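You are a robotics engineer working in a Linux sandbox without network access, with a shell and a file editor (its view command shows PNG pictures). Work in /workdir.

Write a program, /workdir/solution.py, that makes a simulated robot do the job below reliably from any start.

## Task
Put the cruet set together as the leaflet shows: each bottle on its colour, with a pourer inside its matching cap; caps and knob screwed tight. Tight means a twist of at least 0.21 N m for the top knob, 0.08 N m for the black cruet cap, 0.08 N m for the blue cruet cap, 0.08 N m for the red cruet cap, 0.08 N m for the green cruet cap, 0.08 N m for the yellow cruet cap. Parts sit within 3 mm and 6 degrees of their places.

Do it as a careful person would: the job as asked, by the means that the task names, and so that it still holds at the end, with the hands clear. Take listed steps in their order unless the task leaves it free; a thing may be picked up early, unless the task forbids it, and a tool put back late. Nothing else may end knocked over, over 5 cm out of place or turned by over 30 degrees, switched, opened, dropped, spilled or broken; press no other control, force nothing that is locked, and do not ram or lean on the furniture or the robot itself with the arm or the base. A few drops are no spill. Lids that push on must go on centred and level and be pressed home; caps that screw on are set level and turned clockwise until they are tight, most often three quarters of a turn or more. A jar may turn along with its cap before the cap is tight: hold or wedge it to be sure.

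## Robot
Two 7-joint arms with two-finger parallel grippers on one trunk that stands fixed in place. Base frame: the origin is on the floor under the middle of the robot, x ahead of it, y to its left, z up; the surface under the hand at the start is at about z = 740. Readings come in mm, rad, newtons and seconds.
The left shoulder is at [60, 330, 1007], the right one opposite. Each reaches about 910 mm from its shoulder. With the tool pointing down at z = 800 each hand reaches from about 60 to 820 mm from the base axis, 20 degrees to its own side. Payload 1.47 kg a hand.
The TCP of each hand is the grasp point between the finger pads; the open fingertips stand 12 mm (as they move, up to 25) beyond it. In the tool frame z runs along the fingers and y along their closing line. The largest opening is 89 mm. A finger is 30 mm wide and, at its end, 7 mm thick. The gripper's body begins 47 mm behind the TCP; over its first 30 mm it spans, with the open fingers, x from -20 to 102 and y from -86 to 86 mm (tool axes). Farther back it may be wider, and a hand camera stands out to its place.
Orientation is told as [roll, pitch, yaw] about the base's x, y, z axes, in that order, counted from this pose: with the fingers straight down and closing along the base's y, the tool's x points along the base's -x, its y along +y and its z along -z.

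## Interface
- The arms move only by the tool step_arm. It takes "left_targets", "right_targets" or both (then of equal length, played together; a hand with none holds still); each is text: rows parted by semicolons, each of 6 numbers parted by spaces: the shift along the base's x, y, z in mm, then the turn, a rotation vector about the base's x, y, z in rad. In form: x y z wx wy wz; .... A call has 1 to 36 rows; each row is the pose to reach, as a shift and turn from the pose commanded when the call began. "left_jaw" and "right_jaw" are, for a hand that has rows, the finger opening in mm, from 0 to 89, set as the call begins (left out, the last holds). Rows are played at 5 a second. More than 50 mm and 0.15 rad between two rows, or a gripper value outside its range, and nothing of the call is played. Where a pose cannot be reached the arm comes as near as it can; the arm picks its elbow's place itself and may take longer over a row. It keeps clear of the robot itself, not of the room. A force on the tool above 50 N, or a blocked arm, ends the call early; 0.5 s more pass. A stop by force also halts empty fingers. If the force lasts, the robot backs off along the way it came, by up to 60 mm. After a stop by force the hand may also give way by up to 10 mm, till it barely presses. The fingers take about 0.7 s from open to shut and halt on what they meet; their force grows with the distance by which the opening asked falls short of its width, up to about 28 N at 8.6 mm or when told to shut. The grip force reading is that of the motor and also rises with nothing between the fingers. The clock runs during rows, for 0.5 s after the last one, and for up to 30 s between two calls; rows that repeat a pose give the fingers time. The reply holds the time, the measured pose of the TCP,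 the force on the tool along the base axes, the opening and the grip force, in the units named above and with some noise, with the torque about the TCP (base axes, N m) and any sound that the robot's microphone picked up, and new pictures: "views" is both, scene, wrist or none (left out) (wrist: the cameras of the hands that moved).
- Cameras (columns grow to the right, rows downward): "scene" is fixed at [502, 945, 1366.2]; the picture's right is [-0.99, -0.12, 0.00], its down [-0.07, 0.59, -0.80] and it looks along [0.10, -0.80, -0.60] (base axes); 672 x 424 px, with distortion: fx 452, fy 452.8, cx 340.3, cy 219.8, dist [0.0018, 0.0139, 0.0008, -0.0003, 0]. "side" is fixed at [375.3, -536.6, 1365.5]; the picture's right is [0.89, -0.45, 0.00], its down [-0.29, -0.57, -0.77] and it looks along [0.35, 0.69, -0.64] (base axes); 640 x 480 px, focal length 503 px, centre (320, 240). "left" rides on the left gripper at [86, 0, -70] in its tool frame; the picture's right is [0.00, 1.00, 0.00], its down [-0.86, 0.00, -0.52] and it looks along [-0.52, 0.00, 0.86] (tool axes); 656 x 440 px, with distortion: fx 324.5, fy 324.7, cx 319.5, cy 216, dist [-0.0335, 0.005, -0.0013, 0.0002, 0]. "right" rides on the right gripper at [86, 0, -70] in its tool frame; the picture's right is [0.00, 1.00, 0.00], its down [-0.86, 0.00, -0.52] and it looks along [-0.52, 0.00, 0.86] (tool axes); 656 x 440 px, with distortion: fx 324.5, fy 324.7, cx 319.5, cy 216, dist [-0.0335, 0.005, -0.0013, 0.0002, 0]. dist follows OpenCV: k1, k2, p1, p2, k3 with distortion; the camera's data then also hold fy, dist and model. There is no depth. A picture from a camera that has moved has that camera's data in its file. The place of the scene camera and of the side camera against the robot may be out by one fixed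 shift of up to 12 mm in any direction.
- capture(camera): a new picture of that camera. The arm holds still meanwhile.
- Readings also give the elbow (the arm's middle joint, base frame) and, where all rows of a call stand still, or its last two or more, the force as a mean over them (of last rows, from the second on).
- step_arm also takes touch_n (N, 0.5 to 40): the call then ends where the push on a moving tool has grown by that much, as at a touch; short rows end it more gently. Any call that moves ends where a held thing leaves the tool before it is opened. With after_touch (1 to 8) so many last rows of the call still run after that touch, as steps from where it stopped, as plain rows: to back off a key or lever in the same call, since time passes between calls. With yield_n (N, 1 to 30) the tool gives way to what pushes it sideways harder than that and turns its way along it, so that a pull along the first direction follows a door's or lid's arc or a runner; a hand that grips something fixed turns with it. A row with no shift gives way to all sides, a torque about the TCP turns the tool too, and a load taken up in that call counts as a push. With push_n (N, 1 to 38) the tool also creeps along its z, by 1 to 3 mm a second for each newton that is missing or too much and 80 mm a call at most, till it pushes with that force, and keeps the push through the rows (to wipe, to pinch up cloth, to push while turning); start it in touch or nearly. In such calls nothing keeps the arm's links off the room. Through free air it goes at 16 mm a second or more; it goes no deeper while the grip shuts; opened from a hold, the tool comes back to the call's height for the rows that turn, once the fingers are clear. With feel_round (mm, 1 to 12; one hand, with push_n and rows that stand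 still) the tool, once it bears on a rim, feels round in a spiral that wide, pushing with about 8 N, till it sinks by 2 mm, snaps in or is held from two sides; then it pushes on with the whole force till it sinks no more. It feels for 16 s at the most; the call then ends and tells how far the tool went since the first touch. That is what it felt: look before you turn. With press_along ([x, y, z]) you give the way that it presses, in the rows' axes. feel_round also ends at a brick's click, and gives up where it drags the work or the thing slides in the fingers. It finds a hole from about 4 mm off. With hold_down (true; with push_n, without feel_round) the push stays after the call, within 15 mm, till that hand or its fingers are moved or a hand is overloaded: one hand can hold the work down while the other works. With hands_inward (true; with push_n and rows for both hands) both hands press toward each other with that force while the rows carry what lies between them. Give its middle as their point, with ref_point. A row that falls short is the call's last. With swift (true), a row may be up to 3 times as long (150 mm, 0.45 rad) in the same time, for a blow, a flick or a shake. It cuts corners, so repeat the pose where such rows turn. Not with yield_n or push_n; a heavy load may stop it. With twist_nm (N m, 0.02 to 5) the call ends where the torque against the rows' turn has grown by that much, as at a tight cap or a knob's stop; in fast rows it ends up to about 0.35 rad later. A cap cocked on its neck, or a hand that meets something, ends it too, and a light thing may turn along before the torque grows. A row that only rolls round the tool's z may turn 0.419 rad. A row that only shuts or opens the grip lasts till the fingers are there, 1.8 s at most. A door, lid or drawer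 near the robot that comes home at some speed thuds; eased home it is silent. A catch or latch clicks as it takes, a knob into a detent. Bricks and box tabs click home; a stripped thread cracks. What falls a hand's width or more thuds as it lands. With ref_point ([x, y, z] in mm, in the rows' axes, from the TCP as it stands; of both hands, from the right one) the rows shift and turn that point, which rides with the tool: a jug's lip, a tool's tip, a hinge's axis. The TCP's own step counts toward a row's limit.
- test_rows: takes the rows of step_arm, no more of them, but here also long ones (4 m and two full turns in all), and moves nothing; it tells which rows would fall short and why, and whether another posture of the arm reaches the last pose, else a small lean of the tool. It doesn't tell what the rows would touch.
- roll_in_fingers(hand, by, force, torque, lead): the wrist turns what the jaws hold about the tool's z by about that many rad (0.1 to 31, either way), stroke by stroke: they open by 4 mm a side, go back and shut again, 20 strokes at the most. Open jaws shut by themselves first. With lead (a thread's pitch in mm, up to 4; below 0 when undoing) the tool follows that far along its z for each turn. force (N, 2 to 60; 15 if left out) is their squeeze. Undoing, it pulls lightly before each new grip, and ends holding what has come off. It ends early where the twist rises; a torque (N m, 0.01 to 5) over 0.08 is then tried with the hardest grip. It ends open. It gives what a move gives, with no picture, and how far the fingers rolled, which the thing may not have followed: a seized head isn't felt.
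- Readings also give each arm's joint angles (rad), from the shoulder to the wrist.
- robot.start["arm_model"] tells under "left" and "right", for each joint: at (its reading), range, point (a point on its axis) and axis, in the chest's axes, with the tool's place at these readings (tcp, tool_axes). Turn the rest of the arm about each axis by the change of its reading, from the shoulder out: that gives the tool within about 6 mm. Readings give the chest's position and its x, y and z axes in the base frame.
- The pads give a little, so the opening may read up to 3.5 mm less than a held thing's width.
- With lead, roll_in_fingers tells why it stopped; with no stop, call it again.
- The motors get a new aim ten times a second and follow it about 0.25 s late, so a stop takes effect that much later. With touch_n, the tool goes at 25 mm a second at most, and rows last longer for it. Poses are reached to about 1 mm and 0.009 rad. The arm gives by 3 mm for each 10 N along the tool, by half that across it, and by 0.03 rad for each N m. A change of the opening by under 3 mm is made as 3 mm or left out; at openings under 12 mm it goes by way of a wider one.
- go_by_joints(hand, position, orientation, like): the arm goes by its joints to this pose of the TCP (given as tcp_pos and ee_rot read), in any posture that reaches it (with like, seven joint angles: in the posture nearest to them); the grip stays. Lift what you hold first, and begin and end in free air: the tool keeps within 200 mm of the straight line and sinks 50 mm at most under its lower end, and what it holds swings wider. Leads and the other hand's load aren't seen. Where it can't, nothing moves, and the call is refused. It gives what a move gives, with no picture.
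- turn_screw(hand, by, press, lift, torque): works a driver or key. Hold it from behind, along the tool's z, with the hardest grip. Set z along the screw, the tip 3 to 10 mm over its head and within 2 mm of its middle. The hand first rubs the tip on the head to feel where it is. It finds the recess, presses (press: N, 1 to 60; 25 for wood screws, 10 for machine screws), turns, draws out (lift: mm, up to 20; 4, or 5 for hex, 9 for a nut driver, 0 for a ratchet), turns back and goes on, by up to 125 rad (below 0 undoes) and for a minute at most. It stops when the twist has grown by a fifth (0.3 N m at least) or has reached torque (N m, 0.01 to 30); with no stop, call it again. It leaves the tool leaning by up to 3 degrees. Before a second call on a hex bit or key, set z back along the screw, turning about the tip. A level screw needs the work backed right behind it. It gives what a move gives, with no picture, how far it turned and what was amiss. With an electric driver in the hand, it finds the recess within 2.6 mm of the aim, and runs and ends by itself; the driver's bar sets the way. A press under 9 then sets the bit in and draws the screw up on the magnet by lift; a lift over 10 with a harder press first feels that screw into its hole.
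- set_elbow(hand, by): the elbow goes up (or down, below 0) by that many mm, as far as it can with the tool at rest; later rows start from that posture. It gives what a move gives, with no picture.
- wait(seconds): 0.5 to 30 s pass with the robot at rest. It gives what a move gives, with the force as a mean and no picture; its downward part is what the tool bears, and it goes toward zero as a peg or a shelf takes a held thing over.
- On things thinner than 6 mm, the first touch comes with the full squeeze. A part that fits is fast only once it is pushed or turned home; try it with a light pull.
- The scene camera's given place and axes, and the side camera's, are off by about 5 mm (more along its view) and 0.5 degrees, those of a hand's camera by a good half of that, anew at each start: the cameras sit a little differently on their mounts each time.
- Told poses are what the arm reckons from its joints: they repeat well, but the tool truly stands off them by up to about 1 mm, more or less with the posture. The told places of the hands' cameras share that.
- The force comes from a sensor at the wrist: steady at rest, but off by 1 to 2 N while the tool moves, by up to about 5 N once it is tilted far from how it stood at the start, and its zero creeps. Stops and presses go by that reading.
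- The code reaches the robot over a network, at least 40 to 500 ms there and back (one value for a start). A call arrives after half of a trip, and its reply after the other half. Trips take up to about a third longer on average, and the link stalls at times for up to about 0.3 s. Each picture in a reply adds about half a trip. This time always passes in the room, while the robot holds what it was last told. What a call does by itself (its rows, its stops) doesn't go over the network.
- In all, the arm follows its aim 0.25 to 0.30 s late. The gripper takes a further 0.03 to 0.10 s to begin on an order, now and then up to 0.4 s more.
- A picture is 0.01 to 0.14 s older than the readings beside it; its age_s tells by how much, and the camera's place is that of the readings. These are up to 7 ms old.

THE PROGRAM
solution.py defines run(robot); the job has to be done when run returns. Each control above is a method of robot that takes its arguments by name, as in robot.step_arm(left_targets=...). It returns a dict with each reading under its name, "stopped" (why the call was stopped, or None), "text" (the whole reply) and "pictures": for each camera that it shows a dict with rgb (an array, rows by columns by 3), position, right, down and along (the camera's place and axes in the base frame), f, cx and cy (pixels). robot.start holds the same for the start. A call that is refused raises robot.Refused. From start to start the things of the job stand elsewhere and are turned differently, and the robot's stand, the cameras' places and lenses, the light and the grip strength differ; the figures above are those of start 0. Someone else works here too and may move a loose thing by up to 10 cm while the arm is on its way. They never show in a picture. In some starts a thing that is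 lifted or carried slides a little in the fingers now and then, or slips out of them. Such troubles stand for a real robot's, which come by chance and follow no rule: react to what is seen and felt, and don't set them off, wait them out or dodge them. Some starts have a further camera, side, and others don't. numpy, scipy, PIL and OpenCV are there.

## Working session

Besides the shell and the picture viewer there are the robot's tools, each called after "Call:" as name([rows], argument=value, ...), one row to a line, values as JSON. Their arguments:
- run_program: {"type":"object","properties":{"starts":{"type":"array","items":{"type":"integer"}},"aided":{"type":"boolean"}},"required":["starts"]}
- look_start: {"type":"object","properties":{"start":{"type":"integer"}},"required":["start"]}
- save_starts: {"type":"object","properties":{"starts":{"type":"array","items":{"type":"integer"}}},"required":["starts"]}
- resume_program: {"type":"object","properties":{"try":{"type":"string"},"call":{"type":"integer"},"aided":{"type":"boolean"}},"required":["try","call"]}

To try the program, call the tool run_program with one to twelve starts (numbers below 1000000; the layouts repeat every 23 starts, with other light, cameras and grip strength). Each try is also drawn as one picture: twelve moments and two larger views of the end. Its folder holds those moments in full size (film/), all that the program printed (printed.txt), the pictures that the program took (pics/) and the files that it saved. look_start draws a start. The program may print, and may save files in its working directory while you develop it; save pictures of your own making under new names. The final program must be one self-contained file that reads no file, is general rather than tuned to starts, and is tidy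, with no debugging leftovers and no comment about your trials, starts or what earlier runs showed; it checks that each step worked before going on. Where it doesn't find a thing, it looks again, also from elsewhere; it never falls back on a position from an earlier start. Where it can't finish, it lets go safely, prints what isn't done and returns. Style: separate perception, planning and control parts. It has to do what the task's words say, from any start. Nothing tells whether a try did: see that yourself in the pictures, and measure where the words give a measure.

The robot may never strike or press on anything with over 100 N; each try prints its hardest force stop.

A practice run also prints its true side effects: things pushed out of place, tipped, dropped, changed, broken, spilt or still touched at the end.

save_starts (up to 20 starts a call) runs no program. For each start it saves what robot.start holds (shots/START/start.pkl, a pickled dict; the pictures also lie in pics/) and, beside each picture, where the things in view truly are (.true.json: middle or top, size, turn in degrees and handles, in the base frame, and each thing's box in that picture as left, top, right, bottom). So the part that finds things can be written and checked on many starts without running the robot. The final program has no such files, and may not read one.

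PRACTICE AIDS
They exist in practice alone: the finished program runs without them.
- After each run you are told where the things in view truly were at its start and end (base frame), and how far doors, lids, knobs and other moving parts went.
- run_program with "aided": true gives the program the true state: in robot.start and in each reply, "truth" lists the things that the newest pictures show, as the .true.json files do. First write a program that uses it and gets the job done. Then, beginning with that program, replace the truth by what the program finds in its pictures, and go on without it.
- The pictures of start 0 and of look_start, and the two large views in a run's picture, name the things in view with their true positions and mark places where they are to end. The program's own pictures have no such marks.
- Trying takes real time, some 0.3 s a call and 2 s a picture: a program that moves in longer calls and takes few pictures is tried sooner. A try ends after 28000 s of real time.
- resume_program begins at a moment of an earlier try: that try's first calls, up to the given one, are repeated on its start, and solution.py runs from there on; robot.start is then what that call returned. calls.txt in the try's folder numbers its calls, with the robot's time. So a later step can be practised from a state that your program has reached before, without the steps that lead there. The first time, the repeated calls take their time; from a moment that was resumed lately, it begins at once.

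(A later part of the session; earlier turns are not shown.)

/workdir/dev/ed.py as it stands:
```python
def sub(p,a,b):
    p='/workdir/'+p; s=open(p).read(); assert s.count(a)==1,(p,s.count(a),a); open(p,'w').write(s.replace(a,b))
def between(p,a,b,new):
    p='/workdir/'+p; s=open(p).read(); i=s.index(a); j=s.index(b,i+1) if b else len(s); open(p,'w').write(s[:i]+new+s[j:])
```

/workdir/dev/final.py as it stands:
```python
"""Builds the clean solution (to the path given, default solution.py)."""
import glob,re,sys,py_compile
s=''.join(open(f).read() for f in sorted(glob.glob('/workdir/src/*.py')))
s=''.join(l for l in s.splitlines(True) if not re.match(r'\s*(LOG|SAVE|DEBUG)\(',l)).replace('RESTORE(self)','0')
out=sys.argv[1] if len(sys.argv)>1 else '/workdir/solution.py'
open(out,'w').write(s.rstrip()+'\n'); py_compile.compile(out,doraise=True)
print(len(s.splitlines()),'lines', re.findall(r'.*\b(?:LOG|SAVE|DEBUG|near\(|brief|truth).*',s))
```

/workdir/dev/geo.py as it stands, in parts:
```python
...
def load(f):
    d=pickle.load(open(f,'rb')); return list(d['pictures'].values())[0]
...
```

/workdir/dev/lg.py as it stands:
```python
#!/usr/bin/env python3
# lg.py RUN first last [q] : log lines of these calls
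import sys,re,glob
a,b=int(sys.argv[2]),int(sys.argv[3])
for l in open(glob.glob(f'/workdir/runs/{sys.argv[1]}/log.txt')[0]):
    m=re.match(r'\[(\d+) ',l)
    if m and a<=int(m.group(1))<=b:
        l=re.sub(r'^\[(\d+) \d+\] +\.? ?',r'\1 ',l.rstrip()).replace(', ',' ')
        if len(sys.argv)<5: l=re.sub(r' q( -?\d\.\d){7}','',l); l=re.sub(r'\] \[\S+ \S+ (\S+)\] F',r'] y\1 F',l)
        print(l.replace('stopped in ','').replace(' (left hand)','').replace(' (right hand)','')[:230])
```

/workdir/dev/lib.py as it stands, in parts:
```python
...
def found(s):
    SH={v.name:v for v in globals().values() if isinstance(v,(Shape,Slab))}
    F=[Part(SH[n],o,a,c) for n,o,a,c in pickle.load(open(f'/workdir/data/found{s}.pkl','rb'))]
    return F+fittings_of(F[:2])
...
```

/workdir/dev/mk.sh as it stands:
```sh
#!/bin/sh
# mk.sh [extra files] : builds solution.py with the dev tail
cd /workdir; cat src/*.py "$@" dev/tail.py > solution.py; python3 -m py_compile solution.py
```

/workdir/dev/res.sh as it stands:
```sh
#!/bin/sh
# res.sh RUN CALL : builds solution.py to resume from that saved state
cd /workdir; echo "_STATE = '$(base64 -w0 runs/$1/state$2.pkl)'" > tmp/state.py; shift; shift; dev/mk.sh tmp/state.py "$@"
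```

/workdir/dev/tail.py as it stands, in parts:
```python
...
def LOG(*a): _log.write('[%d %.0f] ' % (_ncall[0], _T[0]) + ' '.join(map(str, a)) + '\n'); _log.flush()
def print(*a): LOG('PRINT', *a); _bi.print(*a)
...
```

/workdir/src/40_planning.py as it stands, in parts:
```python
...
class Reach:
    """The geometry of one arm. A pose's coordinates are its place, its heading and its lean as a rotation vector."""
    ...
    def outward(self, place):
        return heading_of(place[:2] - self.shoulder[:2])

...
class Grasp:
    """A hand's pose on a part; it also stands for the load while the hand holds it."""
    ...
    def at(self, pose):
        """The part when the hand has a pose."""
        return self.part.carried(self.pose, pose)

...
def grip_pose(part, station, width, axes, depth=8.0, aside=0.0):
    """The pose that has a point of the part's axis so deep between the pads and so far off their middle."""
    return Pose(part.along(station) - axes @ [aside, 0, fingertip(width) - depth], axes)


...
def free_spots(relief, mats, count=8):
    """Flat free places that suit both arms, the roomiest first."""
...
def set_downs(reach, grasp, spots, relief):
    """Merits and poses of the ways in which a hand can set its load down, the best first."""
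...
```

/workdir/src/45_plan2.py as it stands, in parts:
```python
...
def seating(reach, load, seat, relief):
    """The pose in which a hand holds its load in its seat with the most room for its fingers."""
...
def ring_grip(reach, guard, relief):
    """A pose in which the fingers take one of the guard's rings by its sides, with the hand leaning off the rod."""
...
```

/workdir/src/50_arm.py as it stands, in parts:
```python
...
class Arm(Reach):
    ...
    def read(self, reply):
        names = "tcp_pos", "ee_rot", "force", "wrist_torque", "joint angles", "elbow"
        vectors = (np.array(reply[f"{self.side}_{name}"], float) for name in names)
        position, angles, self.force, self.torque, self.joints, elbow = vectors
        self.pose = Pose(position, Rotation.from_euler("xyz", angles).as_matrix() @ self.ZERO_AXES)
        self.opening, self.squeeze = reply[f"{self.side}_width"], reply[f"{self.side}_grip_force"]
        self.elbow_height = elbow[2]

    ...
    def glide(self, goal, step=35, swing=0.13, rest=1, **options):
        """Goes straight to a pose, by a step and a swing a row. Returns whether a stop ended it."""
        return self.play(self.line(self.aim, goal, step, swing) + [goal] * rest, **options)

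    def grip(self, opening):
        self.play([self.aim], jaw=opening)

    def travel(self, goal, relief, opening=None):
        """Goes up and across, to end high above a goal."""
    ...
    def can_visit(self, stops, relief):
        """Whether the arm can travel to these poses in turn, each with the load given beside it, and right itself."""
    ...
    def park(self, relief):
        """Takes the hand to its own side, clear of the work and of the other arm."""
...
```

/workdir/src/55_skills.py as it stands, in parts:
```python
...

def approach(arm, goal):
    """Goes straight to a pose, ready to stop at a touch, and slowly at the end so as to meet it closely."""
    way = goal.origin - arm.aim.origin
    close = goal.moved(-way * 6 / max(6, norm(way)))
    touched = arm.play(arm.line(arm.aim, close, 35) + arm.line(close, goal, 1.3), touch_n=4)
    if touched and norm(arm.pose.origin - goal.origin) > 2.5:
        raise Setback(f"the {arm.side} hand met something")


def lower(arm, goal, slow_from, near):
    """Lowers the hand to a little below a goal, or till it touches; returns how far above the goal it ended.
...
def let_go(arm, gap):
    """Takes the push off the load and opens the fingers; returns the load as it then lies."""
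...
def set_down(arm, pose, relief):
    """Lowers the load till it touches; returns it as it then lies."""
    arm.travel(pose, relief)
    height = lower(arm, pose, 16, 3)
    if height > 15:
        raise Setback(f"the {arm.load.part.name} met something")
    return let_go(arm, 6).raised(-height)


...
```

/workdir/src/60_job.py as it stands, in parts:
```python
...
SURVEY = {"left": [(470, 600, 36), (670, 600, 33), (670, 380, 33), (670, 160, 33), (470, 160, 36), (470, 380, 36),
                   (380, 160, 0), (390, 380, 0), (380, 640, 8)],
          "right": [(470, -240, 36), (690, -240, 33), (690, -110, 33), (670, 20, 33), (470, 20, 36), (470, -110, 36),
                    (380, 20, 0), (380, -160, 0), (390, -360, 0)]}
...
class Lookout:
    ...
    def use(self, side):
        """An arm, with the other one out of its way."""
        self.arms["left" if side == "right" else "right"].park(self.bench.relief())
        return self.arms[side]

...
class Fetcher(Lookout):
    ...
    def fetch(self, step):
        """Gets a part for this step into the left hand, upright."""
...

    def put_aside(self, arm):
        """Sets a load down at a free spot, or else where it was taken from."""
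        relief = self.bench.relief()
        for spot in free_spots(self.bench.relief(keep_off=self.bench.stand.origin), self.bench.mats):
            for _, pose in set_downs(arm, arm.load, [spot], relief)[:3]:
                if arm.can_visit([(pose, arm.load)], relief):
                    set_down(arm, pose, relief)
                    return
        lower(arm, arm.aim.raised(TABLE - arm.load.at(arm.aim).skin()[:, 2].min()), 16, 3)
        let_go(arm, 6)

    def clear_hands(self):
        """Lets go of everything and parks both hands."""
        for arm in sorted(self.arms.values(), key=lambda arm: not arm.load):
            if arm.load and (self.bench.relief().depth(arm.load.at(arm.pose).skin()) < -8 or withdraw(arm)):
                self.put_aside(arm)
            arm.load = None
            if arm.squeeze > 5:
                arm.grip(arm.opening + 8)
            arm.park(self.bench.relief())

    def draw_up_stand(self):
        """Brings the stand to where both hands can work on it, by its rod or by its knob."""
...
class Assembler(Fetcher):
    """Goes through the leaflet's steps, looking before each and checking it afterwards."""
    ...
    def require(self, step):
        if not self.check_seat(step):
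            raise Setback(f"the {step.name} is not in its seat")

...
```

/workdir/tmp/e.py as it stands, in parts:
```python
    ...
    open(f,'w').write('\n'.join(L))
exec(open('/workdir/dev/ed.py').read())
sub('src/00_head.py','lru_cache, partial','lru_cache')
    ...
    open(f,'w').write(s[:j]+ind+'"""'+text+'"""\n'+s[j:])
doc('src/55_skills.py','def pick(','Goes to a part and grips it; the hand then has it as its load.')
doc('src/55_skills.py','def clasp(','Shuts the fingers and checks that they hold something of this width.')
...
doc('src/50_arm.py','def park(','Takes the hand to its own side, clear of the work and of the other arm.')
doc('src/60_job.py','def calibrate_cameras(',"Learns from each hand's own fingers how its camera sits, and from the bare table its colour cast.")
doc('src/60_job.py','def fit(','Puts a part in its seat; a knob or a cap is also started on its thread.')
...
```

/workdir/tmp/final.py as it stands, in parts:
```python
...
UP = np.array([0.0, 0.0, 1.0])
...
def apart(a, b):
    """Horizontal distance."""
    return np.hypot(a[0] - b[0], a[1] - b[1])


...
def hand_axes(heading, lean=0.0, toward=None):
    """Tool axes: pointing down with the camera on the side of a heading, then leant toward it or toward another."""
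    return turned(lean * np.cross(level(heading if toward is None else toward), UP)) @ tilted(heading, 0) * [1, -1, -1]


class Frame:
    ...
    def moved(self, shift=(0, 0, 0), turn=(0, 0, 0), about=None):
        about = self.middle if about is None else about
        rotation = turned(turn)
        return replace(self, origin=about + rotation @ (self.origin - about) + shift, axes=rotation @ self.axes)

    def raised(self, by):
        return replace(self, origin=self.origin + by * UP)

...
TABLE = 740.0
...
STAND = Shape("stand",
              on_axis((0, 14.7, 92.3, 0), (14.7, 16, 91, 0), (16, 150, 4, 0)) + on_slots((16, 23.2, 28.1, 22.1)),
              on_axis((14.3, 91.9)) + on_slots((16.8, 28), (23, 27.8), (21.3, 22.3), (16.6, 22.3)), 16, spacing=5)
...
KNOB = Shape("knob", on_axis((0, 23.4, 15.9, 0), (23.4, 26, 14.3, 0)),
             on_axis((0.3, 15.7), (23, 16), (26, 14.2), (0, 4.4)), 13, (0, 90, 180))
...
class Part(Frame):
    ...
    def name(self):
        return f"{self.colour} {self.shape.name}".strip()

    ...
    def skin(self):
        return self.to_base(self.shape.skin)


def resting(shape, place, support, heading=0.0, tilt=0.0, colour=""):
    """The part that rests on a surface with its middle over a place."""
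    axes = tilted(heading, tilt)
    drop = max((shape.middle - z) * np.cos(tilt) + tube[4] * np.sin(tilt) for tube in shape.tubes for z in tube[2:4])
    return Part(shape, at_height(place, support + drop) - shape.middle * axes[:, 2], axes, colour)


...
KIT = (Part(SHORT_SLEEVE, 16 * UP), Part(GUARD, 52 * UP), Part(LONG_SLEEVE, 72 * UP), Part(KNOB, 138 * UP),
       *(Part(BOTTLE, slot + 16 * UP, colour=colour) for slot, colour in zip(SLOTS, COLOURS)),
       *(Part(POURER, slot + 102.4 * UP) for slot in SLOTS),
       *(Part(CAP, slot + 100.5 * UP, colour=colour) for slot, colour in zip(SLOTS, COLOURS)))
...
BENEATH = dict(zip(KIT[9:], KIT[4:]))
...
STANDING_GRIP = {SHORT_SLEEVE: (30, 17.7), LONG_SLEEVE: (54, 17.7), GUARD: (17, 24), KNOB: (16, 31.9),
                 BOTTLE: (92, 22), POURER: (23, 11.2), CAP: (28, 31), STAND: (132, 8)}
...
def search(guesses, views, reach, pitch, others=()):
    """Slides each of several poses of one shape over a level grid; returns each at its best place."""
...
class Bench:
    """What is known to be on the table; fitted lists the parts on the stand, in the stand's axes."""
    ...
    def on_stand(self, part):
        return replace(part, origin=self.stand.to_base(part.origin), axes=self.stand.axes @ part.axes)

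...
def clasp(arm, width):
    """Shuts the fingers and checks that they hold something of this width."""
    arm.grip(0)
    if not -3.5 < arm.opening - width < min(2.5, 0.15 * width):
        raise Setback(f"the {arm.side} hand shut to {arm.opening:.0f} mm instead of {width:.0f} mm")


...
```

```bash
cd /workdir && python3 - <<'E'
exec(open('dev/ed.py').read())
sub('src/55_skills.py','''    height = lower(arm, pose, 16, 3)
    if height > 15:
''','''    height = lower(arm, pose, MOST_SAG + 1, 3)
    if height > MOST_SAG:
''')
sub('src/55_skills.py','''def approach(arm, goal):''','''MOST_SAG = 26  # how far a load can slide down the pads and still be held


def approach(arm, goal):''')
between('src/60_job.py','    def put_aside(self, arm):','    def clear_hands(self):','''    def put_aside(self, arm):
        """Takes a load to a free spot if it can, lowers it till it touches and lets go."""
        bench, relief = self.bench, self.bench.relief()
        spots = free_spots(bench.relief(keep_off=bench.stand.origin), bench.mats)
        for _, pose in (way for spot in spots for way in set_downs(arm, arm.load, [spot], relief)[:3]):
            if arm.can_visit([(pose, arm.load)], relief):
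                with suppress(OutOfReach):
                    arm.travel(pose, relief)
                break
        lower(arm, arm.aim.raised(TABLE - arm.load.at(arm.aim).skin()[:, 2].min()), MOST_SAG, 3)
        let_go(arm, 6)

''')
E
python3 - <<'E'
import glob,re
import numpy as np
for f in sorted(glob.glob('/workdir/runs/0[234]*/log.txt')):
    st=None; step=''
    for l in open(f):
        if ' STAND ' in l: st=[float(x) for x in re.findall(r'stand\((-?[\d.]+),(-?[\d.]+)',l)[-1]]
        if '====' in l: step=l.split('====')[1].strip()
        if 'left the tool' in l and st:
            p=[float(x) for x in re.search(r' \[(-?[\d.]+), (-?[\d.]+), (-?[\d.]+)\]',l).groups()]
            print(f.split('/')[-2],step,'dist to stand %.0f'%np.hypot(p[0]-st[0],p[1]-st[1]),'z',p[2])
E
```

```text
022_start0 FIT blue bottle dist to stand 141 z 944.5
022_start0 FIT pourer dist to stand 222 z 805.6
022_start2  dist to stand 45 z 937.8
022_start5  dist to stand 150 z 936.4
023_start46 FIT yellow cap dist to stand 59 z 903.7
023_start48 FIT short sleeve dist to stand 229 z 881.1
023_start48 FIT blue bottle dist to stand 213 z 887.5
023_start48 FIT blue cap dist to stand 57 z 904.8
023_start48 TIGHTEN knob dist to stand 5 z 912.0Traceback (most recent call last):
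  File "<stdin>", line 9, in <module>
AttributeError: 'NoneType' object has no attribute 'groups'
```

```bash
cd /workdir && python3 - <<'E'
import glob,re
import numpy as np
for f in sorted(glob.glob('/workdir/runs/0[234]*/log.txt')):
    if int(f.split('/')[-2][:3])<24: continue
    st=None; step=''; out=[]
    for l in open(f):
        if ' STAND ' in l: st=[float(x) for x in re.findall(r'stand\((-?[\d.]+),(-?[\d.]+)',l)[-1]]
        if '====' in l: step=l.split('====')[1].strip()
        m=re.search(r' \[(-?[\d.]+), (-?[\d.]+), (-?[\d.]+)\]',l)
        if 'left the tool' in l and st and m:
            p=[float(x) for x in m.groups()]
            out.append('%s d%.0f z%.0f'%(step[4:],np.hypot(p[0]-st[0],p[1]-st[1]),p[2]))
    if out: print(f.split('/')[-2],'; '.join(out))
E
ls -d runs/02[4-9]* runs/03[0-6]* | wc -l
```

```text
026_start70 green bottle d452 z887
026_start73  d111 z938; long sleeve d109 z943
026_start79 blue cap d149 z904
032_start17  d186 z936
035_start100 short sleeve d131 z825; guard d291 z822; black bottle d194 z896
035_start103 green bottle d94 z981
035_start108 yellow bottle d138 z956
036_start1000 black bottle d323 z904
036_start1002 long sleeve d205 z839; blue bottle d128 z950; black bottle d176 z918; pourer d118 z898
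036_start1004 pourer d267 z827
040_start55  d426 z844
51
```

```bash
cd /workdir && ls runs/040_start55/*.pkl && dev/res.sh 040_start55 408
```

```text
runs/040_start55/state398.pkl
runs/040_start55/state408.pkl
runs/040_start55/views.pkl
```

Call:
resume_program(try="040_start55", call=408, aided=true)

```text
start 55: the program ran to its end; ended at 3471 s after 1278 calls; force stops 0; side effects: none; picture: runs/041_start55/film.png
truly, at the start (base frame, mm): cruet stand middle [635.0, 200.0, 815.0], turned -90.0 degrees; short sleeve middle [632.0, 472.0, 768.0], turned -58.0 degrees; long sleeve middle [661.0, 575.0, 773.0], turned 168.0 degrees; ring guard middle [745.0, 444.0, 760.0], turned 93.0 degrees; black banded cruet middle [715.0, -45.0, 798.0], turned -90.0 degrees; pourer middle [552.0, -75.0, 763.0], turned -23.0 degrees; blue banded cruet middle [565.0, 30.0, 798.0], turned -90.0 degrees; pourer middle [579.0, -19.0, 763.0], turned -60.0 degrees; red banded cruet middle [778.0, 137.0, 760.0], turned -178.0 degrees; pourer middle [525.0, -33.0, 763.0], turned 24.0 degrees; green banded cruet middle [803.0, -45.0, 798.0], turned -24.0 degrees; pourer middle [626.0, -117.0, 763.0], turned -89.0 degrees; yellow banded cruet middle [658.0, 57.0, 798.0], turned -133.0 degrees; pourer middle [634.0, -79.0, 763.0], turned 7.0 degrees; top knob middle [600.0, 362.0, 763.0], turned -157.0 degrees; black cruet cap middle [658.0, -25.0, 766.0], turned 128.0 degrees
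truly, at the end (base frame, mm): cruet stand middle [429.0, 199.0, 815.0], turned -67.0 degrees; short sleeve middle [429.0, 198.0, 774.0], turned -74.0 degrees; long sleeve middle [430.0, 198.0, 845.0], turned 166.0 degrees; ring guard middle [435.0, 197.0, 802.0], turned 76.0 degrees; black banded cruet middle [377.0, 176.0, 804.0], turned -51.0 degrees; pourer middle [460.0, 249.0, 855.0], turned 38.0 degrees; blue banded cruet middle [435.0, 141.0, 804.0], turned -151.0 degrees; pourer middle [487.0, 184.0, 855.0], turned -23.0 degrees; red banded cruet middle [487.0, 185.0, 804.0], turned 71.0 degrees; pourer middle [435.0, 141.0, 855.0], turned 117.0 degrees; green banded cruet middle [460.0, 249.0, 804.0], turned 59.0 degrees; pourer middle [377.0, 176.0, 855.0], turned -38.0 degrees; yellow banded cruet middle [391.0, 242.0, 804.0], turned -137.0 degrees; pourer middle [391.0, 243.0, 855.0], turned 72.0 degrees; top knob middle [429.0, 199.0, 891.0], turned 162.0 degrees; black cruet cap middle [377.0, 176.0, 857.0], turned 172.0 degrees
Setback on trying to fit the red bottle: the red bottle slipped
Setback on trying to fit the red cap: the left hand shut to 0 mm instead of 31 mm
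The cruet set is assembled.
```

```bash
cd /workdir && python3 dev/sm.py '041*' | cut -c1-1800; ls runs/041_start55 | head -50 | tr '\n' ' '; n=$(grep "shut to 0" runs/041_start55/log.txt | head -1 | sed 's/^\[\([0-9]*\).*/\1/'); echo; python3 dev/lg.py 041_start55 $((n-6)) $((n)) | cut -c1-200; grep "red cap\|red cruet cap" runs/041_start55/log.txt | grep -v SURVEY | cut -c1-160; grep -c "test " runs/041_start55/log.txt; grep "fall short" runs/04[01]*/log.txt | cut -c1-260 | head
```

```text
041_start55 |409 short I(0 t90 0.74) L |455 guard h G-0.4 |481 long I(67 t90 0.81) L |530 knob I(0 t90 0.54) L h P5.90 |588 Tknob B0.31 G-0.4 |681 redB I(0 t90 0.79) e L !!717 red bottle slipped S14/14 |768 redB P-4.00 I(1 t90 0.73) L I(4 t0 0.79) |1201 redC R !!1233 left hand shut to 0 mm instead of 31 mm S4/4 |1274 redC P-4.00 |1332 greenC R h N(-1.0 0.5 0.36) |1517 TredC A0.82 A0.00 B0.13 |1551 TgreenC A1.26 A-0.00 B0.13 |1583 TyellowC A1.26 A0.00 B0.15 |1617 TblackC A1.26 A0.00 B0.15 |1650 TblueC A1.26 A-0.01 B0.13 !!1686 The cruet set is assembled. END 1686 3471 cpu 147
calls.txt film film.png log.txt pics printed.txt solution.py state1020.pkl state1048.pkl state1094.pkl state1140.pkl state1201.pkl state1274.pkl state1332.pkl state1395.pkl state1456.pkl state1517.pkl state1551.pkl state1583.pkl state1617.pkl state1650.pkl state409.pkl state455.pkl state479.pkl state481.pkl state530.pkl state588.pkl state651.pkl state653.pkl state681.pkl state768.pkl state822.pkl state869.pkl state899.pkl state946.pkl state992.pkl views.pkl 
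1227 test every row is in reach
1228 l 13 jaw=89 [415.4 15.4 840.2] y2.358 F [-1.6 -0.5 -2.5] T [0.06 -0.25 0.04] w 88.7
1229 view 121
1229 INSPECT red cap(435.2,-5.4,740.0 t0 h-20.2 s0.79) -> red cap(434.3,-4.9,739.7 t0 h0.2 s0.82)
1230 test every row is in reach
1230 GRASP left 7.3 43 [434.2  -4.9 784.1  -0.8   0.   -0. ] final
1231 l 8 jaw=43 [434.7 -4.8 813.1] y2.358 F [-1.6 -0.7 -2.9] T [0.09 -0.26 0.04] w 42.8
1232 l 6 touch_n=4 [434.6 -4.7 783.7] y2.358 F [-1.6 -0.7 -2.8] T [0.1 -0.24 0.04] w 42.8
1233 l 1 jaw=0 [433.9 -4.6 783.7] y2.358 F [-2.0 -0.6 -2.9] T [0.08 -0.3 0.04] w 0.0
1233 PRINT Setback on trying to fit the red cap: the left hand shut to 0 mm instead of 31 mm
[1201 2480] ==== FIT red cap
[1210 2501] INSPECT red cap(287.5,159.7,739.5 t1 h-0.0 s0.84) -> red cap(288.0,159.7,740.1 t1 h-0.2 s0.79)
[1229 2544] INSPECT red cap(435.2,-5.4,740.0 t0 h-20.2 s0.79) -> red cap(434.3,-4.9,739.7 t0 h0.2 s0.82)
[1233 2552] PRINT Setback on trying to fit the red cap: the left hand shut to 0 mm instead of 31 mm
[1274 2608] ==== FIT red cap
[1298 2663] INSPECT red cap(457.8,85.7,739.6 t1 h0.0 s0.89) -> red cap(457.3,85.7,740.1 t0 h0.0 s0.79)
[1305 2675] INHAND 0.0 red cap(431.2,181.7,918.4 t0 h61.0 s0.79)
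[1517 3148] ==== TIGHTEN red cap
149
```

```bash
cd /workdir && python3 - <<'E'
import glob,re
import numpy as np
P=[];H=[]
for f in sorted(glob.glob('/workdir/runs/0[34]*/log.txt')):
    for l in open(f):
        if ' SURVEY ' in l:
            P+=[(float(s),f.split('/')[-2]) for s in re.findall(r'pourer\([^)]* s([\d.]+)\)',l)]
        if ' INHAND ' in l: H.append(float(l.split('INHAND')[1].split()[0]))
print(len(P),sorted(P)[:14]); print(len(H),sorted(round(h,1) for h in H if h<-.1))
E
cat > dev/t28.py <<'E'
"""Are the poses at the stand possible wherever it stands?"""
exec(open('/workdir/dev/lib.py').read())
cv2.setNumThreads(1)
F=found(48790); L,R=Reach('left'),Reach('right')
def one(a):
    x,y=a; rng=np.random.default_rng(int(x*1000+y+5000)); b=Bench(); b.leaflet=F[2]; b.stand=resting(STAND,(x,y),TABLE,rng.random()*7); bad=set()
    for i,step in enumerate(KIT):
        b.fitted=list(KIT[:i]); p=resting(step.shape,(450,0),TABLE,rng.random()*7); st,w=STANDING_GRIP[step.shape]
        g=Grasp('left',p,grip_pose(p,st,w,hand_axes(0.)),w,w+12)
        try: seating(L,g,b.on_stand(step),b.relief())
        except Setback: bad.add(step.shape.name[0])
        if i==4:
            try: ring_grip(L,b.on_stand(KIT[1]),b.relief(KIT[1]))
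            except Setback: bad.add('R')
    return '%-9s'%(''.join(sorted(bad)) or '.')
from multiprocessing import Pool
ys=range(-30,460,60)
print('    ',''.join('%-9d'%y for y in ys))
with Pool(2) as p:
    for x in (300,330,355,370,385,400,450,520): print(x,' '+''.join(p.map(one,[(x,y) for y in ys])),flush=True)
E
python3 dev/t28.py
```

```text
324 [(0.29, '035_start107'), (0.29, '035_start116'), (0.29, '036_start1002'), (0.29, '036_start1002'), (0.31, '032_start13'), (0.31, '034_start102'), (0.31, '035_start103'), (0.32, '035_start105'), (0.33, '036_start1002'), (0.33, '036_start1002'), (0.33, '036_start1004'), (0.34, '032_start13'), (0.34, '032_start17'), (0.34, '035_start103')]
794 [-7.5, -6.5, -5.5, -4.0]
     -30      30       90       150      210      270      330      390      450      
300  .        .        .        bcp      bcgps    bcglps   bcglps   bcglps   bcgps    
330  .        .        .        .        bcp      bcgps    bcgps    bcgps    bcp      
355  .        .        .        .        .        bcp      bcp      bcp      b        
370  .        .        .        .        .        b        b        .        .        
385  .        .        .        .        .        .        .        .        .        
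400  .        .        .        .        .        .        .        .        .        
450  .        .        .        .        .        .        .        .        .        
520  .        .        .        .        .        .        .        .        .        
```

```bash
cd /workdir && python3 dev/lg.py 041_start55 420 431 | cut -c1-170; python3 - <<'E'
import glob,re
import numpy as np
D=[]
for f in sorted(glob.glob('/workdir/runs/0[34]*/log.txt')):
    rel=None; step=''
    for l in open(f):
        if '====' in l: step=l.split('====')[1].strip()
        if ' GRASP ' in l:
            v=re.findall(r'\[([^\]]*)\]',l)[1:]; rel=[[float(x) for x in a.split()] for a in v] if len(v)==2 else None
        if rel and 'touch_n=2.5' in l:
            z=float(re.search(r' \[(-?[\d.]+), (-?[\d.]+), (-?[\d.]+)\]',l)[3]); D.append((round(z-rel[1][2],1),f.split('/')[-2],step,l.split()[0],round(np.hypot(*rel[0][4:]),1),round(np.hypot(*rel[1][4:]),1))); rel=None
        if 'PRINT' in l: rel=None
print(len(D)); [print(*d) for d in sorted(D)[-9:]]
E
grep -n "def draw_up_stand" -A22 src/60_job.py; grep -n "def fit(" -A12 src/60_job.py
```

```text
420 view 2
420 INSPECT short sleeve(292.4,13.6,749.6 t90 h-139.2 s0.73) -> short sleeve(292.6,13.5,748.5 t90 h-140.2 s0.74)
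420 TRUTH short sleeve [279.0 2.0 749.0] -50.0 90 [740.0 757.0]
421 test every row is in reach
421 GRASP left 3.9 29.7 [270.   -5.4 769.7   0.7   0.5  -0.6] [443.8 -36.1 774.7  -1.    0.5   0.3]
422 l 11 jaw=29.7 [269.7 -5.2 817.1] y-2.452 F [-1.7 0.1 -2.2] T [0.1 -0.36 -0.1] w 29.5
423 l 7 touch_n=4 [270.0 -5.4 769.5] y-2.452 F [-1.4 0.0 -2.3] T [0.12 -0.34 -0.07] w 29.5
424 l 1 jaw=0 [270.1 -5.4 769.7] y-2.444 F [-1.1 0.2 -1.6] T [0.13 -0.33 -0.06] w 18.0
425 l 4  [270.0 -5.4 777.6] y-2.444 F [-1.4 0.2 -2.3] T [0.11 -0.34 -0.09] w 18.0
426 l 20  [444.3 -36.5 823.1] y2.1 F [-1.2 0.3 -1.8] T [0.06 -0.09 -0.03] w 18.0
427 l 1 touch_n=4 [443.9 -35.8 801.7] y2.102 F [-1.1 0.3 -1.7] T [0.05 -0.08 -0.03] w 18.0
428 l 25 touch_n=2.5 [443.9 -35.9 790.7] y2.1 F [-1.2 0.2 -1.8] T [0.09 -0.06 -0.03] w 17.3 ['row 12: TOUCH']
429 l 17 touch_n=5 [444.0 -35.9 790.7] y2.1 F [-1.5 0.2 -1.4] T [0.07 -0.09 -0.04] w 17.3 ['row 4: TOUCH']
430 l 1 jaw=29.3 [444.0 -35.9 790.7] y2.1 F [-1.3 0.4 -2.0] T [0.07 -0.08 -0.03] w 29.2
431 test every row is in reach
420
2.0 035_start101 FIT green bottle [352 0.4 0.5
2.1 034_start99 FIT black bottle [413 0.0 0.0
2.9 035_start103 FIT black bottle [473 0.3 0.3
2.9 036_start1002 FIT yellow cap [1109 0.5 0.6
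3.7 040_start51 FIT red bottle [846 0.3 0.3
4.4 041_start55 FIT green cap [1349 0.0 0.0
5.6 036_start1000 FIT red bottle [280 0.3 0.3
16.0 040_start55 FIT short sleeve [427 0.8 0.6
16.0 041_start55 FIT short sleeve [428 0.8 0.6
249:    def draw_up_stand(self):
250-        """Brings the stand to where both hands can work on it, by its rod or by its knob."""
251-        bench = self.bench
252-        self.look_at_stand()
253-        if bench.work_spot is None or apart(bench.work_spot, bench.stand.origin) > 45:
254-            bench.work_spot = work_spot(bench.relief(bench.stand, *bench.fitted), bench.mats)
255-            LOG('SPOT', bench.work_spot)
256-            if apart(bench.work_spot, bench.stand.origin) > 30:
257-                arm, handle = self.use("left"), bench.on_stand(KIT[3]) if bench.fitted else bench.stand
258-                station, width = STANDING_GRIP[handle.shape]
259-                pose = grip_pose(handle, station, width, hand_axes(arm.outward(handle.origin)))
260-                pick(arm, Grasp("left", bench.assembly(), pose, width, 44), bench.relief())
261-                arm.glide(arm.aim.raised(25), 8, rest=0)
262-                release = arm.load.pose_for(bench.work_spot, pose.axes)
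263-                stand = set_down(arm, release, bench.relief(bench.stand, *bench.fitted))
264-                bench.stand = resting(STAND, stand.origin, TABLE, stand.heading)
265-                self.look_at_stand()
266-
267-
268-# --------------------------------------------------------------------------------------------
269-# The job: the leaflet's steps
270-# --------------------------------------------------------------------------------------------
271-
363:    def fit(self, step):
364-        """Puts a part in its seat; a knob or a cap is also started on its thread."""
365-        arm = self.left
366-        LOG('==== FIT', step.name)
367-        if self.setbacks and self.check_seat(step):
368-            return
369-        if self.setbacks and step in BENEATH:
370-            self.require(BENEATH[step])
371-        self.fetch(step)
372-        self.insert(step)
373-        part = let_go(arm, 4)
374-        if step.shape in THREADS:
375-            begin = grip_pose(part, *STANDING_GRIP[step.shape], hand_axes(arm.outward(part.origin) + 2.3))
```

```bash
cd /workdir && python3 - <<'E'
exec(open('dev/ed.py').read())
sub('src/60_job.py','''apart(bench.work_spot, bench.stand.origin) > 45:''','''apart(bench.work_spot, bench.stand.origin) > 15:''')
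sub('src/60_job.py','''            if apart(bench.work_spot, bench.stand.origin) > 30:
                arm, handle = self.use("left"), bench.on_stand(KIT[3]) if bench.fitted else bench.stand
''','''            if apart(bench.work_spot, bench.stand.origin) > 15:
                arm, handle = self.use("left"), bench.on_stand(KIT[3]) if KIT[3] in bench.fitted else bench.stand
''')
sub('src/60_job.py','''            self.require(BENEATH[step])
        self.fetch(step)
''','''            self.require(BENEATH[step])
        if self.setbacks and step.shape is not KNOB:  # at that step there is neither bare rod nor knob to hold
            self.draw_up_stand()
        self.fetch(step)
''')
sub('src/60_job.py','''        bench, relief = self.bench, self.bench.relief()
        spots = free_spots(bench.relief(keep_off=bench.stand.origin), bench.mats)
''','''        bench = self.bench
        relief, wary = bench.relief(), bench.relief(keep_off=bench.stand.origin)
        spots = free_spots(wary, bench.mats)
''')
sub('src/60_job.py','''                with suppress(OutOfReach):
                    arm.travel(pose, relief)
''','''                with suppress(OutOfReach):
                    arm.travel(pose, wary)
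''')
E
cat > dev/x6.py <<'E'

# ---- shifts the stand behind the program's back ----
_SHIFTS = {KIT[0]: (-75, 20), KIT[2]: (-40, -70), KIT[6]: (-85, 30), KIT[12]: (-30, 80), KIT[17]: (-60, -60)}
_fit = Assembler.fit
def _fit2(s, step):
    d = _SHIFTS.pop(step, None)
    if d:
        b = s.bench; arm = s.use('left'); handle = b.on_stand(KIT[3]) if KIT[3] in b.fitted else b.stand
        station, width = STANDING_GRIP[handle.shape]
        pose = grip_pose(handle, station, width, hand_axes(arm.outward(handle.origin)))
        arm.travel(pose, b.relief(), 44); approach(arm, pose); clasp(arm, width)
        arm.glide(pose.raised(5), 2); arm.glide(pose.moved((*d, 5), UP * -0.3), 10, 0.05); arm.glide(pose.moved((*d, 0), UP * -0.3), 2)
        arm.grip(44); arm.glide(arm.aim.raised(60)); arm.park(b.relief(keep_off=b.stand.origin)); LOG('FAULT shift')
    _fit(s, step)
Assembler.fit = _fit2
E
dev/mk.sh dev/x6.py
```

```text
(no output)
```

Call:
run_program(starts=[66540,85384], aided=true)

```text
start 66540: the program ran to its end; ended at 3432 s after 1615 calls; force stops 0; side effects: none; picture: runs/042_start66540/film.png
truly, at the start (base frame, mm): cruet stand middle [609.0, 264.0, 815.0], turned -88.0 degrees; short sleeve middle [547.0, 625.0, 758.0], turned -65.0 degrees; long sleeve middle [477.0, 590.0, 783.0], turned -110.0 degrees; ring guard middle [649.0, 495.0, 760.0], turned -90.0 degrees; black banded cruet middle [497.0, -22.0, 798.0], turned -99.0 degrees; pourer middle [528.0, -86.0, 763.0], turned 171.0 degrees; blue banded cruet middle [533.0, 174.0, 761.0], turned -158.0 degrees; pourer middle [571.0, 32.0, 763.0], turned -5.0 degrees; red banded cruet middle [739.0, 116.0, 798.0], turned 103.0 degrees; pourer middle [683.0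, -118.0, 763.0], turned -179.0 degrees; green banded cruet middle [731.0, -19.0, 798.0], turned 73.0 degrees; pourer middle [429.0, 36.0, 750.0], turned 99.0 degrees; yellow banded cruet middle [641.0, 79.0, 798.0], turned 145.0 degrees; pourer middle [596.0, -21.0, 763.0], turned -54.0 degrees; top knob middle [510.0, 425.0, 763.0], turned 90.0 degrees; black cruet cap middle [555.0, -133.0, 766.0], turned 90.0 degrees
truly, at the end (base frame, mm): cruet stand middle [421.0, 245.0, 815.0], turned -139.0 degrees; short sleeve middle [421.0, 244.0, 774.0], turned -130.0 degrees; long sleeve middle [421.0, 244.0, 845.0], turned -167.0 degrees; ring guard middle [417.0, 249.0, 802.0], turned -139.0 degrees; black banded cruet middle [384.0, 288.0, 804.0], turned -93.0 degrees; pourer middle [426.0, 186.0, 855.0], turned 133.0 degrees; blue banded cruet middle [369.0, 222.0, 804.0], turned -33.0 degrees; pourer middle [369.0, 222.0, 855.0], turned -20.0 degrees; red banded cruet middle [426.0, 186.0, 804.0], turned 25.0 degrees; pourer middle [452.0, 294.0, 855.0], turned -108.0 degrees; green banded cruet middle [479.0, 231.0, 804.0], turned 114.0 degrees; pourer middle [385.0, 288.0, 855.0], turned 137.0 degrees; yellow banded cruet middle [452.0, 294.0, 804.0], turned -178.0 degrees; pourer middle [479.0, 231.0, 855.0], turned -39.0 degrees; top knob middle [421.0, 245.0, 891.0], turned 41.0 degrees; black cruet cap middle [384.0, 288.0, 857.0], turned 121.0 degrees
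Setback on trying to fit the short sleeve: the stand is not where it was
Setback on trying to fit the long sleeve: the stand is not where it was
Setback on trying to fit the green bottle: the stand is not where it was
Setback on trying to fit the pourer: the pourer is not where it was
Setback on trying to fit the yellow cap: the stand is not where it was
The cruet set is assembled.

start 85384: the program ran to its end; ended at 3316 s after 1700 calls; force stops 0; side effects: none; picture: runs/042_start85384/film.png
truly, at the start (base frame, mm): cruet stand middle [585.0, 100.0, 815.0], turned -90.0 degrees; short sleeve middle [502.0, 482.0, 749.0], turned -173.0 degrees; long sleeve middle [475.0, 478.0, 773.0], turned -176.0 degrees; ring guard middle [648.0, 307.0, 760.0], turned 92.0 degrees; black banded cruet middle [665.0, -145.0, 798.0], turned -90.0 degrees; pourer middle [633.0, -231.0, 763.0], turned 58.0 degrees; blue banded cruet middle [515.0, -70.0, 798.0], turned -90.0 degrees; pourer middle [531.0, -245.0, 763.0], turned -100.0 degrees; red banded cruet middle [733.0, 34.0, 760.0], turned -5.0 degrees; pourer middle [557.0, -288.0, 763.0], turned 143.0 degrees; green banded cruet middle [591.0, -161.0, 798.0], turned -120.0 degrees; pourer middle [634.0, -297.0, 763.0], turned 6.0 degrees; yellow banded cruet middle [615.0, -70.0, 798.0], turned -90.0 degrees; pourer middle [716.0, -192.0, 763.0], turned 104.0 degrees; top knob middle [510.0, 275.0, 763.0], turned 90.0 degrees; black cruet cap middle [481.0, -133.0, 766.0], turned 77.0 degrees
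truly, at the end (base frame, mm): cruet stand middle [422.0, 97.0, 815.0], turned -139.0 degrees; short sleeve middle [422.0, 96.0, 774.0], turned -177.0 degrees; long sleeve middle [422.0, 96.0, 845.0], turned 111.0 degrees; ring guard middle [422.0, 91.0, 802.0], turned 5.0 degrees; black banded cruet middle [385.0, 140.0, 804.0], turned -72.0 degrees; pourer middle [480.0, 83.0, 855.0], turned 88.0 degrees; blue banded cruet middle [369.0, 74.0, 804.0], turned -108.0 degrees; red banded cruet middle [427.0, 37.0, 804.0], turned -159.0 degrees; green banded cruet middle [480.0, 82.0, 804.0], turned -88.0 degrees; yellow banded cruet middle [452.0, 146.0, 804.0], turned -51.0 degrees; pourer middle [452.0, 146.0, 855.0], turned 115.0 degrees; top knob middle [422.0, 97.0, 891.0], turned 51.0 degrees; black cruet cap middle [385.0, 140.0, 857.0], turned 95.0 degrees; blue cruet cap middle [369.0, 74.0, 857.0], turned -3.0 degrees; red cruet cap middle [427.0, 37.0, 857.0], turned 166.0 degrees; green cruet cap middle [480.0, 82.0, 857.0], turned -76.0 degrees
Setback on trying to fit the short sleeve: the stand is not where it was
Setback on trying to fit the long sleeve: the stand is not where it was
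Setback on trying to fit the green bottle: the stand is not where it was
Setback on trying to fit the pourer: the stand is not where it was
Setback on trying to fit the yellow cap: the stand is not where it was
The cruet set is assembled.
```

```bash
cd /workdir && python3 dev/sm.py '042*' | cut -c1-1700; grep -h "SPOT" runs/042*/log.txt | tr '\n' ' '; python3 dev/final.py && python3 dev/final.py tmp/final.py && python3 dev/unused.py; awk 'length>120' solution.py; diff tmp/final_v1.py solution.py | grep '^[<>]' | cut -c1-130; md5sum solution.py
```

```text
042_start66540 S18/19 S18/19 *shift* |121 short h !!136 stand is not where it was S19/19 |181 short C(1.2 -0.3 -1.1 -0.03) C(0.2 1.3 -1.2 0.12) C(0.5 -0.4 -0.3 0.04) |225 guard h G-2.5 G-0.8 *shift* |269 long h !!284 stand is not where it was S17/17 |377 knob h P5.10 |415 Tknob B0.34 G-0.8 |485 blueB I(0 t90 0.79) L I(1 t90 0.65) R |555 redB L h *shift* |611 greenB R h !!643 stand is not where it was S13/13 |688 greenB P-4.00 |824 P h |854 P h *shift* |892 P x x I(none) !!899 pourer is not where it was S7/7 |939 P P-4.00 R |1014 P I(2 t108 0.43) L I(2 t74 0.37) R |1084 blueC I(2 t90 0.75) R I(1 t91 0.75) R |1214 greenC h *shift* |1268 yellowC I(3 t1 0.81) h !!1283 stand is not where it was S2/2 |1328 yellowC P-4.00 |1442 TgreenC A0.57 A0.00 B0.14 |1476 TyellowC A1.26 A0.00 B0.13 |1510 TblackC A1.26 A-0.01 B0.14 |1543 TblueC A1.25 A0.00 B0.13 |1577 TredC A1.26 A0.01 B0.13 !!1615 The cruet set is assembled. END 1615 3432 cpu 304

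042_start85384 S19/19 *shift* |81 short L I(2 t90 0.73) L h !!135 stand is not where it was S19/19 |180 short C(0.8 -0.5 -0.9 0.02) C(-0.4 -1.0 0.8 0.10) C(1.0 -0.2 0.2 0.05) e |225 guard h G0.3 *shift* |261 long h !!276 stand is not where it was S17/17 |369 knob h P5.30 |407 Tknob B0.33 G0.3 |498 redB I(1 t90 0.77) L h *shift* |558 greenB R h !!592 stand is not where it was S13/13 |637 greenB P-4.00 |733 blackB R e |874 P R h *shift* |930 P R h !!963 stand is not where it was S7/7 |1008 P P-4.00 |1234 greenC I(1 t91 0.79) R I(1 t90 0.79) e R I(5 t0 0.79) h *shift* |1330 yellowC R h !!1365 stand is not where it was S2/2 |1410 yellowC P-4.00 e |1525 TgreenC A0.62 A0.00 B0.14 |1561 TyellowC A1.26 A0.00 B0.13 |1594 TblackC A1.26 A0.01 B0.14 |1627 TblueC A1.26 A0.00 B0.14 |1662 TredC A1.26 A-0.01 B0.14 !!1700 The cruet set is assembled. END 1700 3316 cpu 256
[93 190] SPOT [400. 290. 740.] [189 403] SPOT [400. 290. 740.] [339 719] SPOT [400. 290. 740.] [698 1509] SPOT [420. 250. 740.] [957 2016] SPOT [420. 250. 740.] [1346 2881] SPOT [420. 250. 740.] [53 98] SPOT [420. 100. 740.] [188 370] SPOT [420. 100. 740.] [331 641] SPOT [400. 100. 740.] [647 1272] SPOT [420. 100. 740.] [1026 2001] SPOT [420. 100. 740.] [1428 2807] SPOT [420. 100. 740.] 2348 lines []
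2348 lines []
unused ['_']
speckle {'view'}
guards {'kinds'}
Counter({110: 82, 120: 12})
[]
['__init__', '__init__', '__init__', '__init__', 'guards', 'upright_bottles', 'painted_parts', '__init__', 'elbow', '__init__', 'read', '__init__']
<     """The part of the table that is searched for parts."""
>     """The part of the table that is searched for parts, up to its front and right edges."""
<     return (max(300, right[0] - 340), right[0] + 290), (right[1] - 305, left[1] + 330)
>     return (right[0] - 412, right[0] + 290), (right[1] - 318, left[1] + 330)
<     CORNER, SIZE = np.array([200, -450]), np.array([780, 1250])
>     CORNER, SIZE = np.array([170, -530]), np.array([810, 1440])
> SHOULDERS = np.array([(60.0, 330.0, 1007.0), (60.0, -330.0, 1007.0)])
>     OUTPOSTS = np.array([(70, 0, -80), (0, 0, -280)])  # the camera and the back of the wrist, in tool axes
<         self.shoulder = np.array([60.0, 330.0 if side == "left" else -330.0, 1007.0])
>         self.shoulder = SHOULDERS[SIDES.index(side)]
<         length = norm(span)
>         length = max(norm(span), self.FOLDED / 2)
<         """Whether a pose is in reach and well away from those in which the tool's axis meets the elbow."""
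>         """Whether a pose is in reach, clear of the arms' columns and far from aiming the tool's axis at the elbow."""
>         if norm(pose.to_base(self.OUTPOSTS)[:, None, :2] - SHOULDERS[:, :2], axis=2).min() < 135:
>             return False
> def cap_stroke(reach, cap):
>     """The first pose and the sweep of a stroke on a held bottle's cap: clear of the knob, within the wrist's range."""
>     first, last = min(HOLD_HEADING + 45 * DEG, reach.outward(cap.origin) + 2.85), HOLD_HEADING - 45 * DEG
>     return grip_pose(cap, *STANDING_GRIP[CAP], hand_axes(first)), first - last
> 
> 
<         last = stops[-1][0].origin
<         upright = hand_axes(self.outward(last), 25 * DEG if apart(last, self.shoulder) > 640 else 0)
>         outward, stretch = self.outward(stops[-1][0].origin), apart(stops[-1][0].origin, self.shoulder)
>         righted = Pose(at_height(self.shoulder + max(stretch - 80, 270) * level(outward), CRUISE),
>                        hand_axes(outward, 25 * DEG if stretch > 640 else 0))
<         for goal, load in [*stops, (Pose(at_height(last - 80 * level(self.outward(last)), CRUISE), upright), None)]:
>         for goal, load in [*stops, (righted, None)]:
> MOST_SAG = 26  # how far a load can slide down the pads and still be held
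> 
> 
<     height = lower(arm, pose, 16, 3)
<     if height > 15:
>     height = lower(arm, pose, MOST_SAG + 1, 3)
>     if height > MOST_SAG:
< SURVEY = {"left": [(470, 600, 36), (670, 600, 33), (670, 380, 33), (670, 160, 33), (470, 160, 36), (470, 380, 36)],
<           "right": [(470, -240, 36), (690, -240, 33), (690, -110, 33), (670, 20, 33), (470, 20, 36), (470, -110, 36)]}
> SURVEY = {"left": [(470, 600, 36), (670, 600, 33), (670, 380, 33), (670, 160, 33), (470, 160, 36), (470, 380, 36),
>                    (380, 160, 0), (390, 380, 0), (380, 640, 8)],
>           "right": [(470, -240, 36), (690, -240, 33), (690, -110, 33), (670, 20, 33), (470, 20, 36), (470, -110, 36),
>                     (380, 20, 0), (380, -160, 0), (390, -360, 0)]}
<         """Finds a loose part anew, from close by, with the hand that is to take it."""
<         arm, bench = self.use(grasp.side), self.bench
<         poses = viewpoints(arm, part, grasp.pose, bench.things(part), bench.relief(), 2 if stands(part) else 3)
<         seen = find_again(part, [self.look_from(arm, pose, 89) for pose in poses], bench.things(part), bench.mats)
>         """Finds a loose part anew from close by, if possible with the hand that is to take it."""
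>         bench, relief, views = self.bench, self.bench.relief(), []
>         for arm in sorted(self.arms.values(), key=lambda arm: arm.side != grasp.side):
>             for pose in viewpoints(arm, part, grasp.pose, bench.things(part), relief, 2 if stands(part) else 3):
>                 if self.use(arm.side).can_visit([(pose, None)], relief):
>                     views.append(self.look_from(arm, pose, 89))
>             if len(views) >= 2:
>                 break
>         seen = find_again(part, views, bench.things(part), bench.mats)
<         """Sets a load down at a free spot, or else where it was taken from."""
<         relief = self.bench.relief()
<         for spot in free_spots(self.bench.relief(keep_off=self.bench.stand.origin), self.bench.mats):
<             for _, pose in set_downs(arm, arm.load, [spot], relief)[:3]:
<                 if arm.can_visit([(pose, arm.load)], relief):
<                     set_down(arm, pose, relief)
<                     return
<         lower(arm, arm.aim.raised(TABLE - arm.load.at(arm.aim).skin()[:, 2].min()), 16, 3)
>         """Takes a load to a free spot if it can, lowers it till it touches and lets go."""
>         bench = self.bench
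>         relief, wary = bench.relief(), bench.relief(keep_off=bench.stand.origin)
>         spots = free_spots(wary, bench.mats)
>         for _, pose in (way for spot in spots for way in set_downs(arm, arm.load, [spot], relief)[:3]):
>             if arm.can_visit([(pose, arm.load)], relief):
>                 with suppress(OutOfReach):
>                     arm.travel(pose, wary)
>                 break
>         lower(arm, arm.aim.raised(TABLE - arm.load.at(arm.aim).skin()[:, 2].min()), MOST_SAG, 3)
<         if bench.work_spot is None or apart(bench.work_spot, bench.stand.origin) > 45:
>         if bench.work_spot is None or apart(bench.work_spot, bench.stand.origin) > 15:
<             if apart(bench.work_spot, bench.stand.origin) > 30:
<                 arm, handle = self.use("left"), bench.on_stand(KIT[3]) if bench.fitted else bench.stand
>             if apart(bench.work_spot, bench.stand.origin) > 15:
>                 arm, handle = self.use("left"), bench.on_stand(KIT[3]) if KIT[3] in bench.fitted else bench.stand
>         if self.setbacks and step.shape is not KNOB:  # at that step there is neither bare rod nor knob to hold
>             self.draw_up_stand()
<         begin = grip_pose(seen, *STANDING_GRIP[CAP], hand_axes(HOLD_HEADING + 45 * DEG))
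>         begin, sweep = cap_stroke(left, seen)
<         self.screw_home(seen, Screwing(left, CAP, begin, 90 * DEG), 14)
>         self.screw_home(seen, Screwing(left, CAP, begin, sweep), 16)
738893bce259d772edc57df87b396198  solution.py
```

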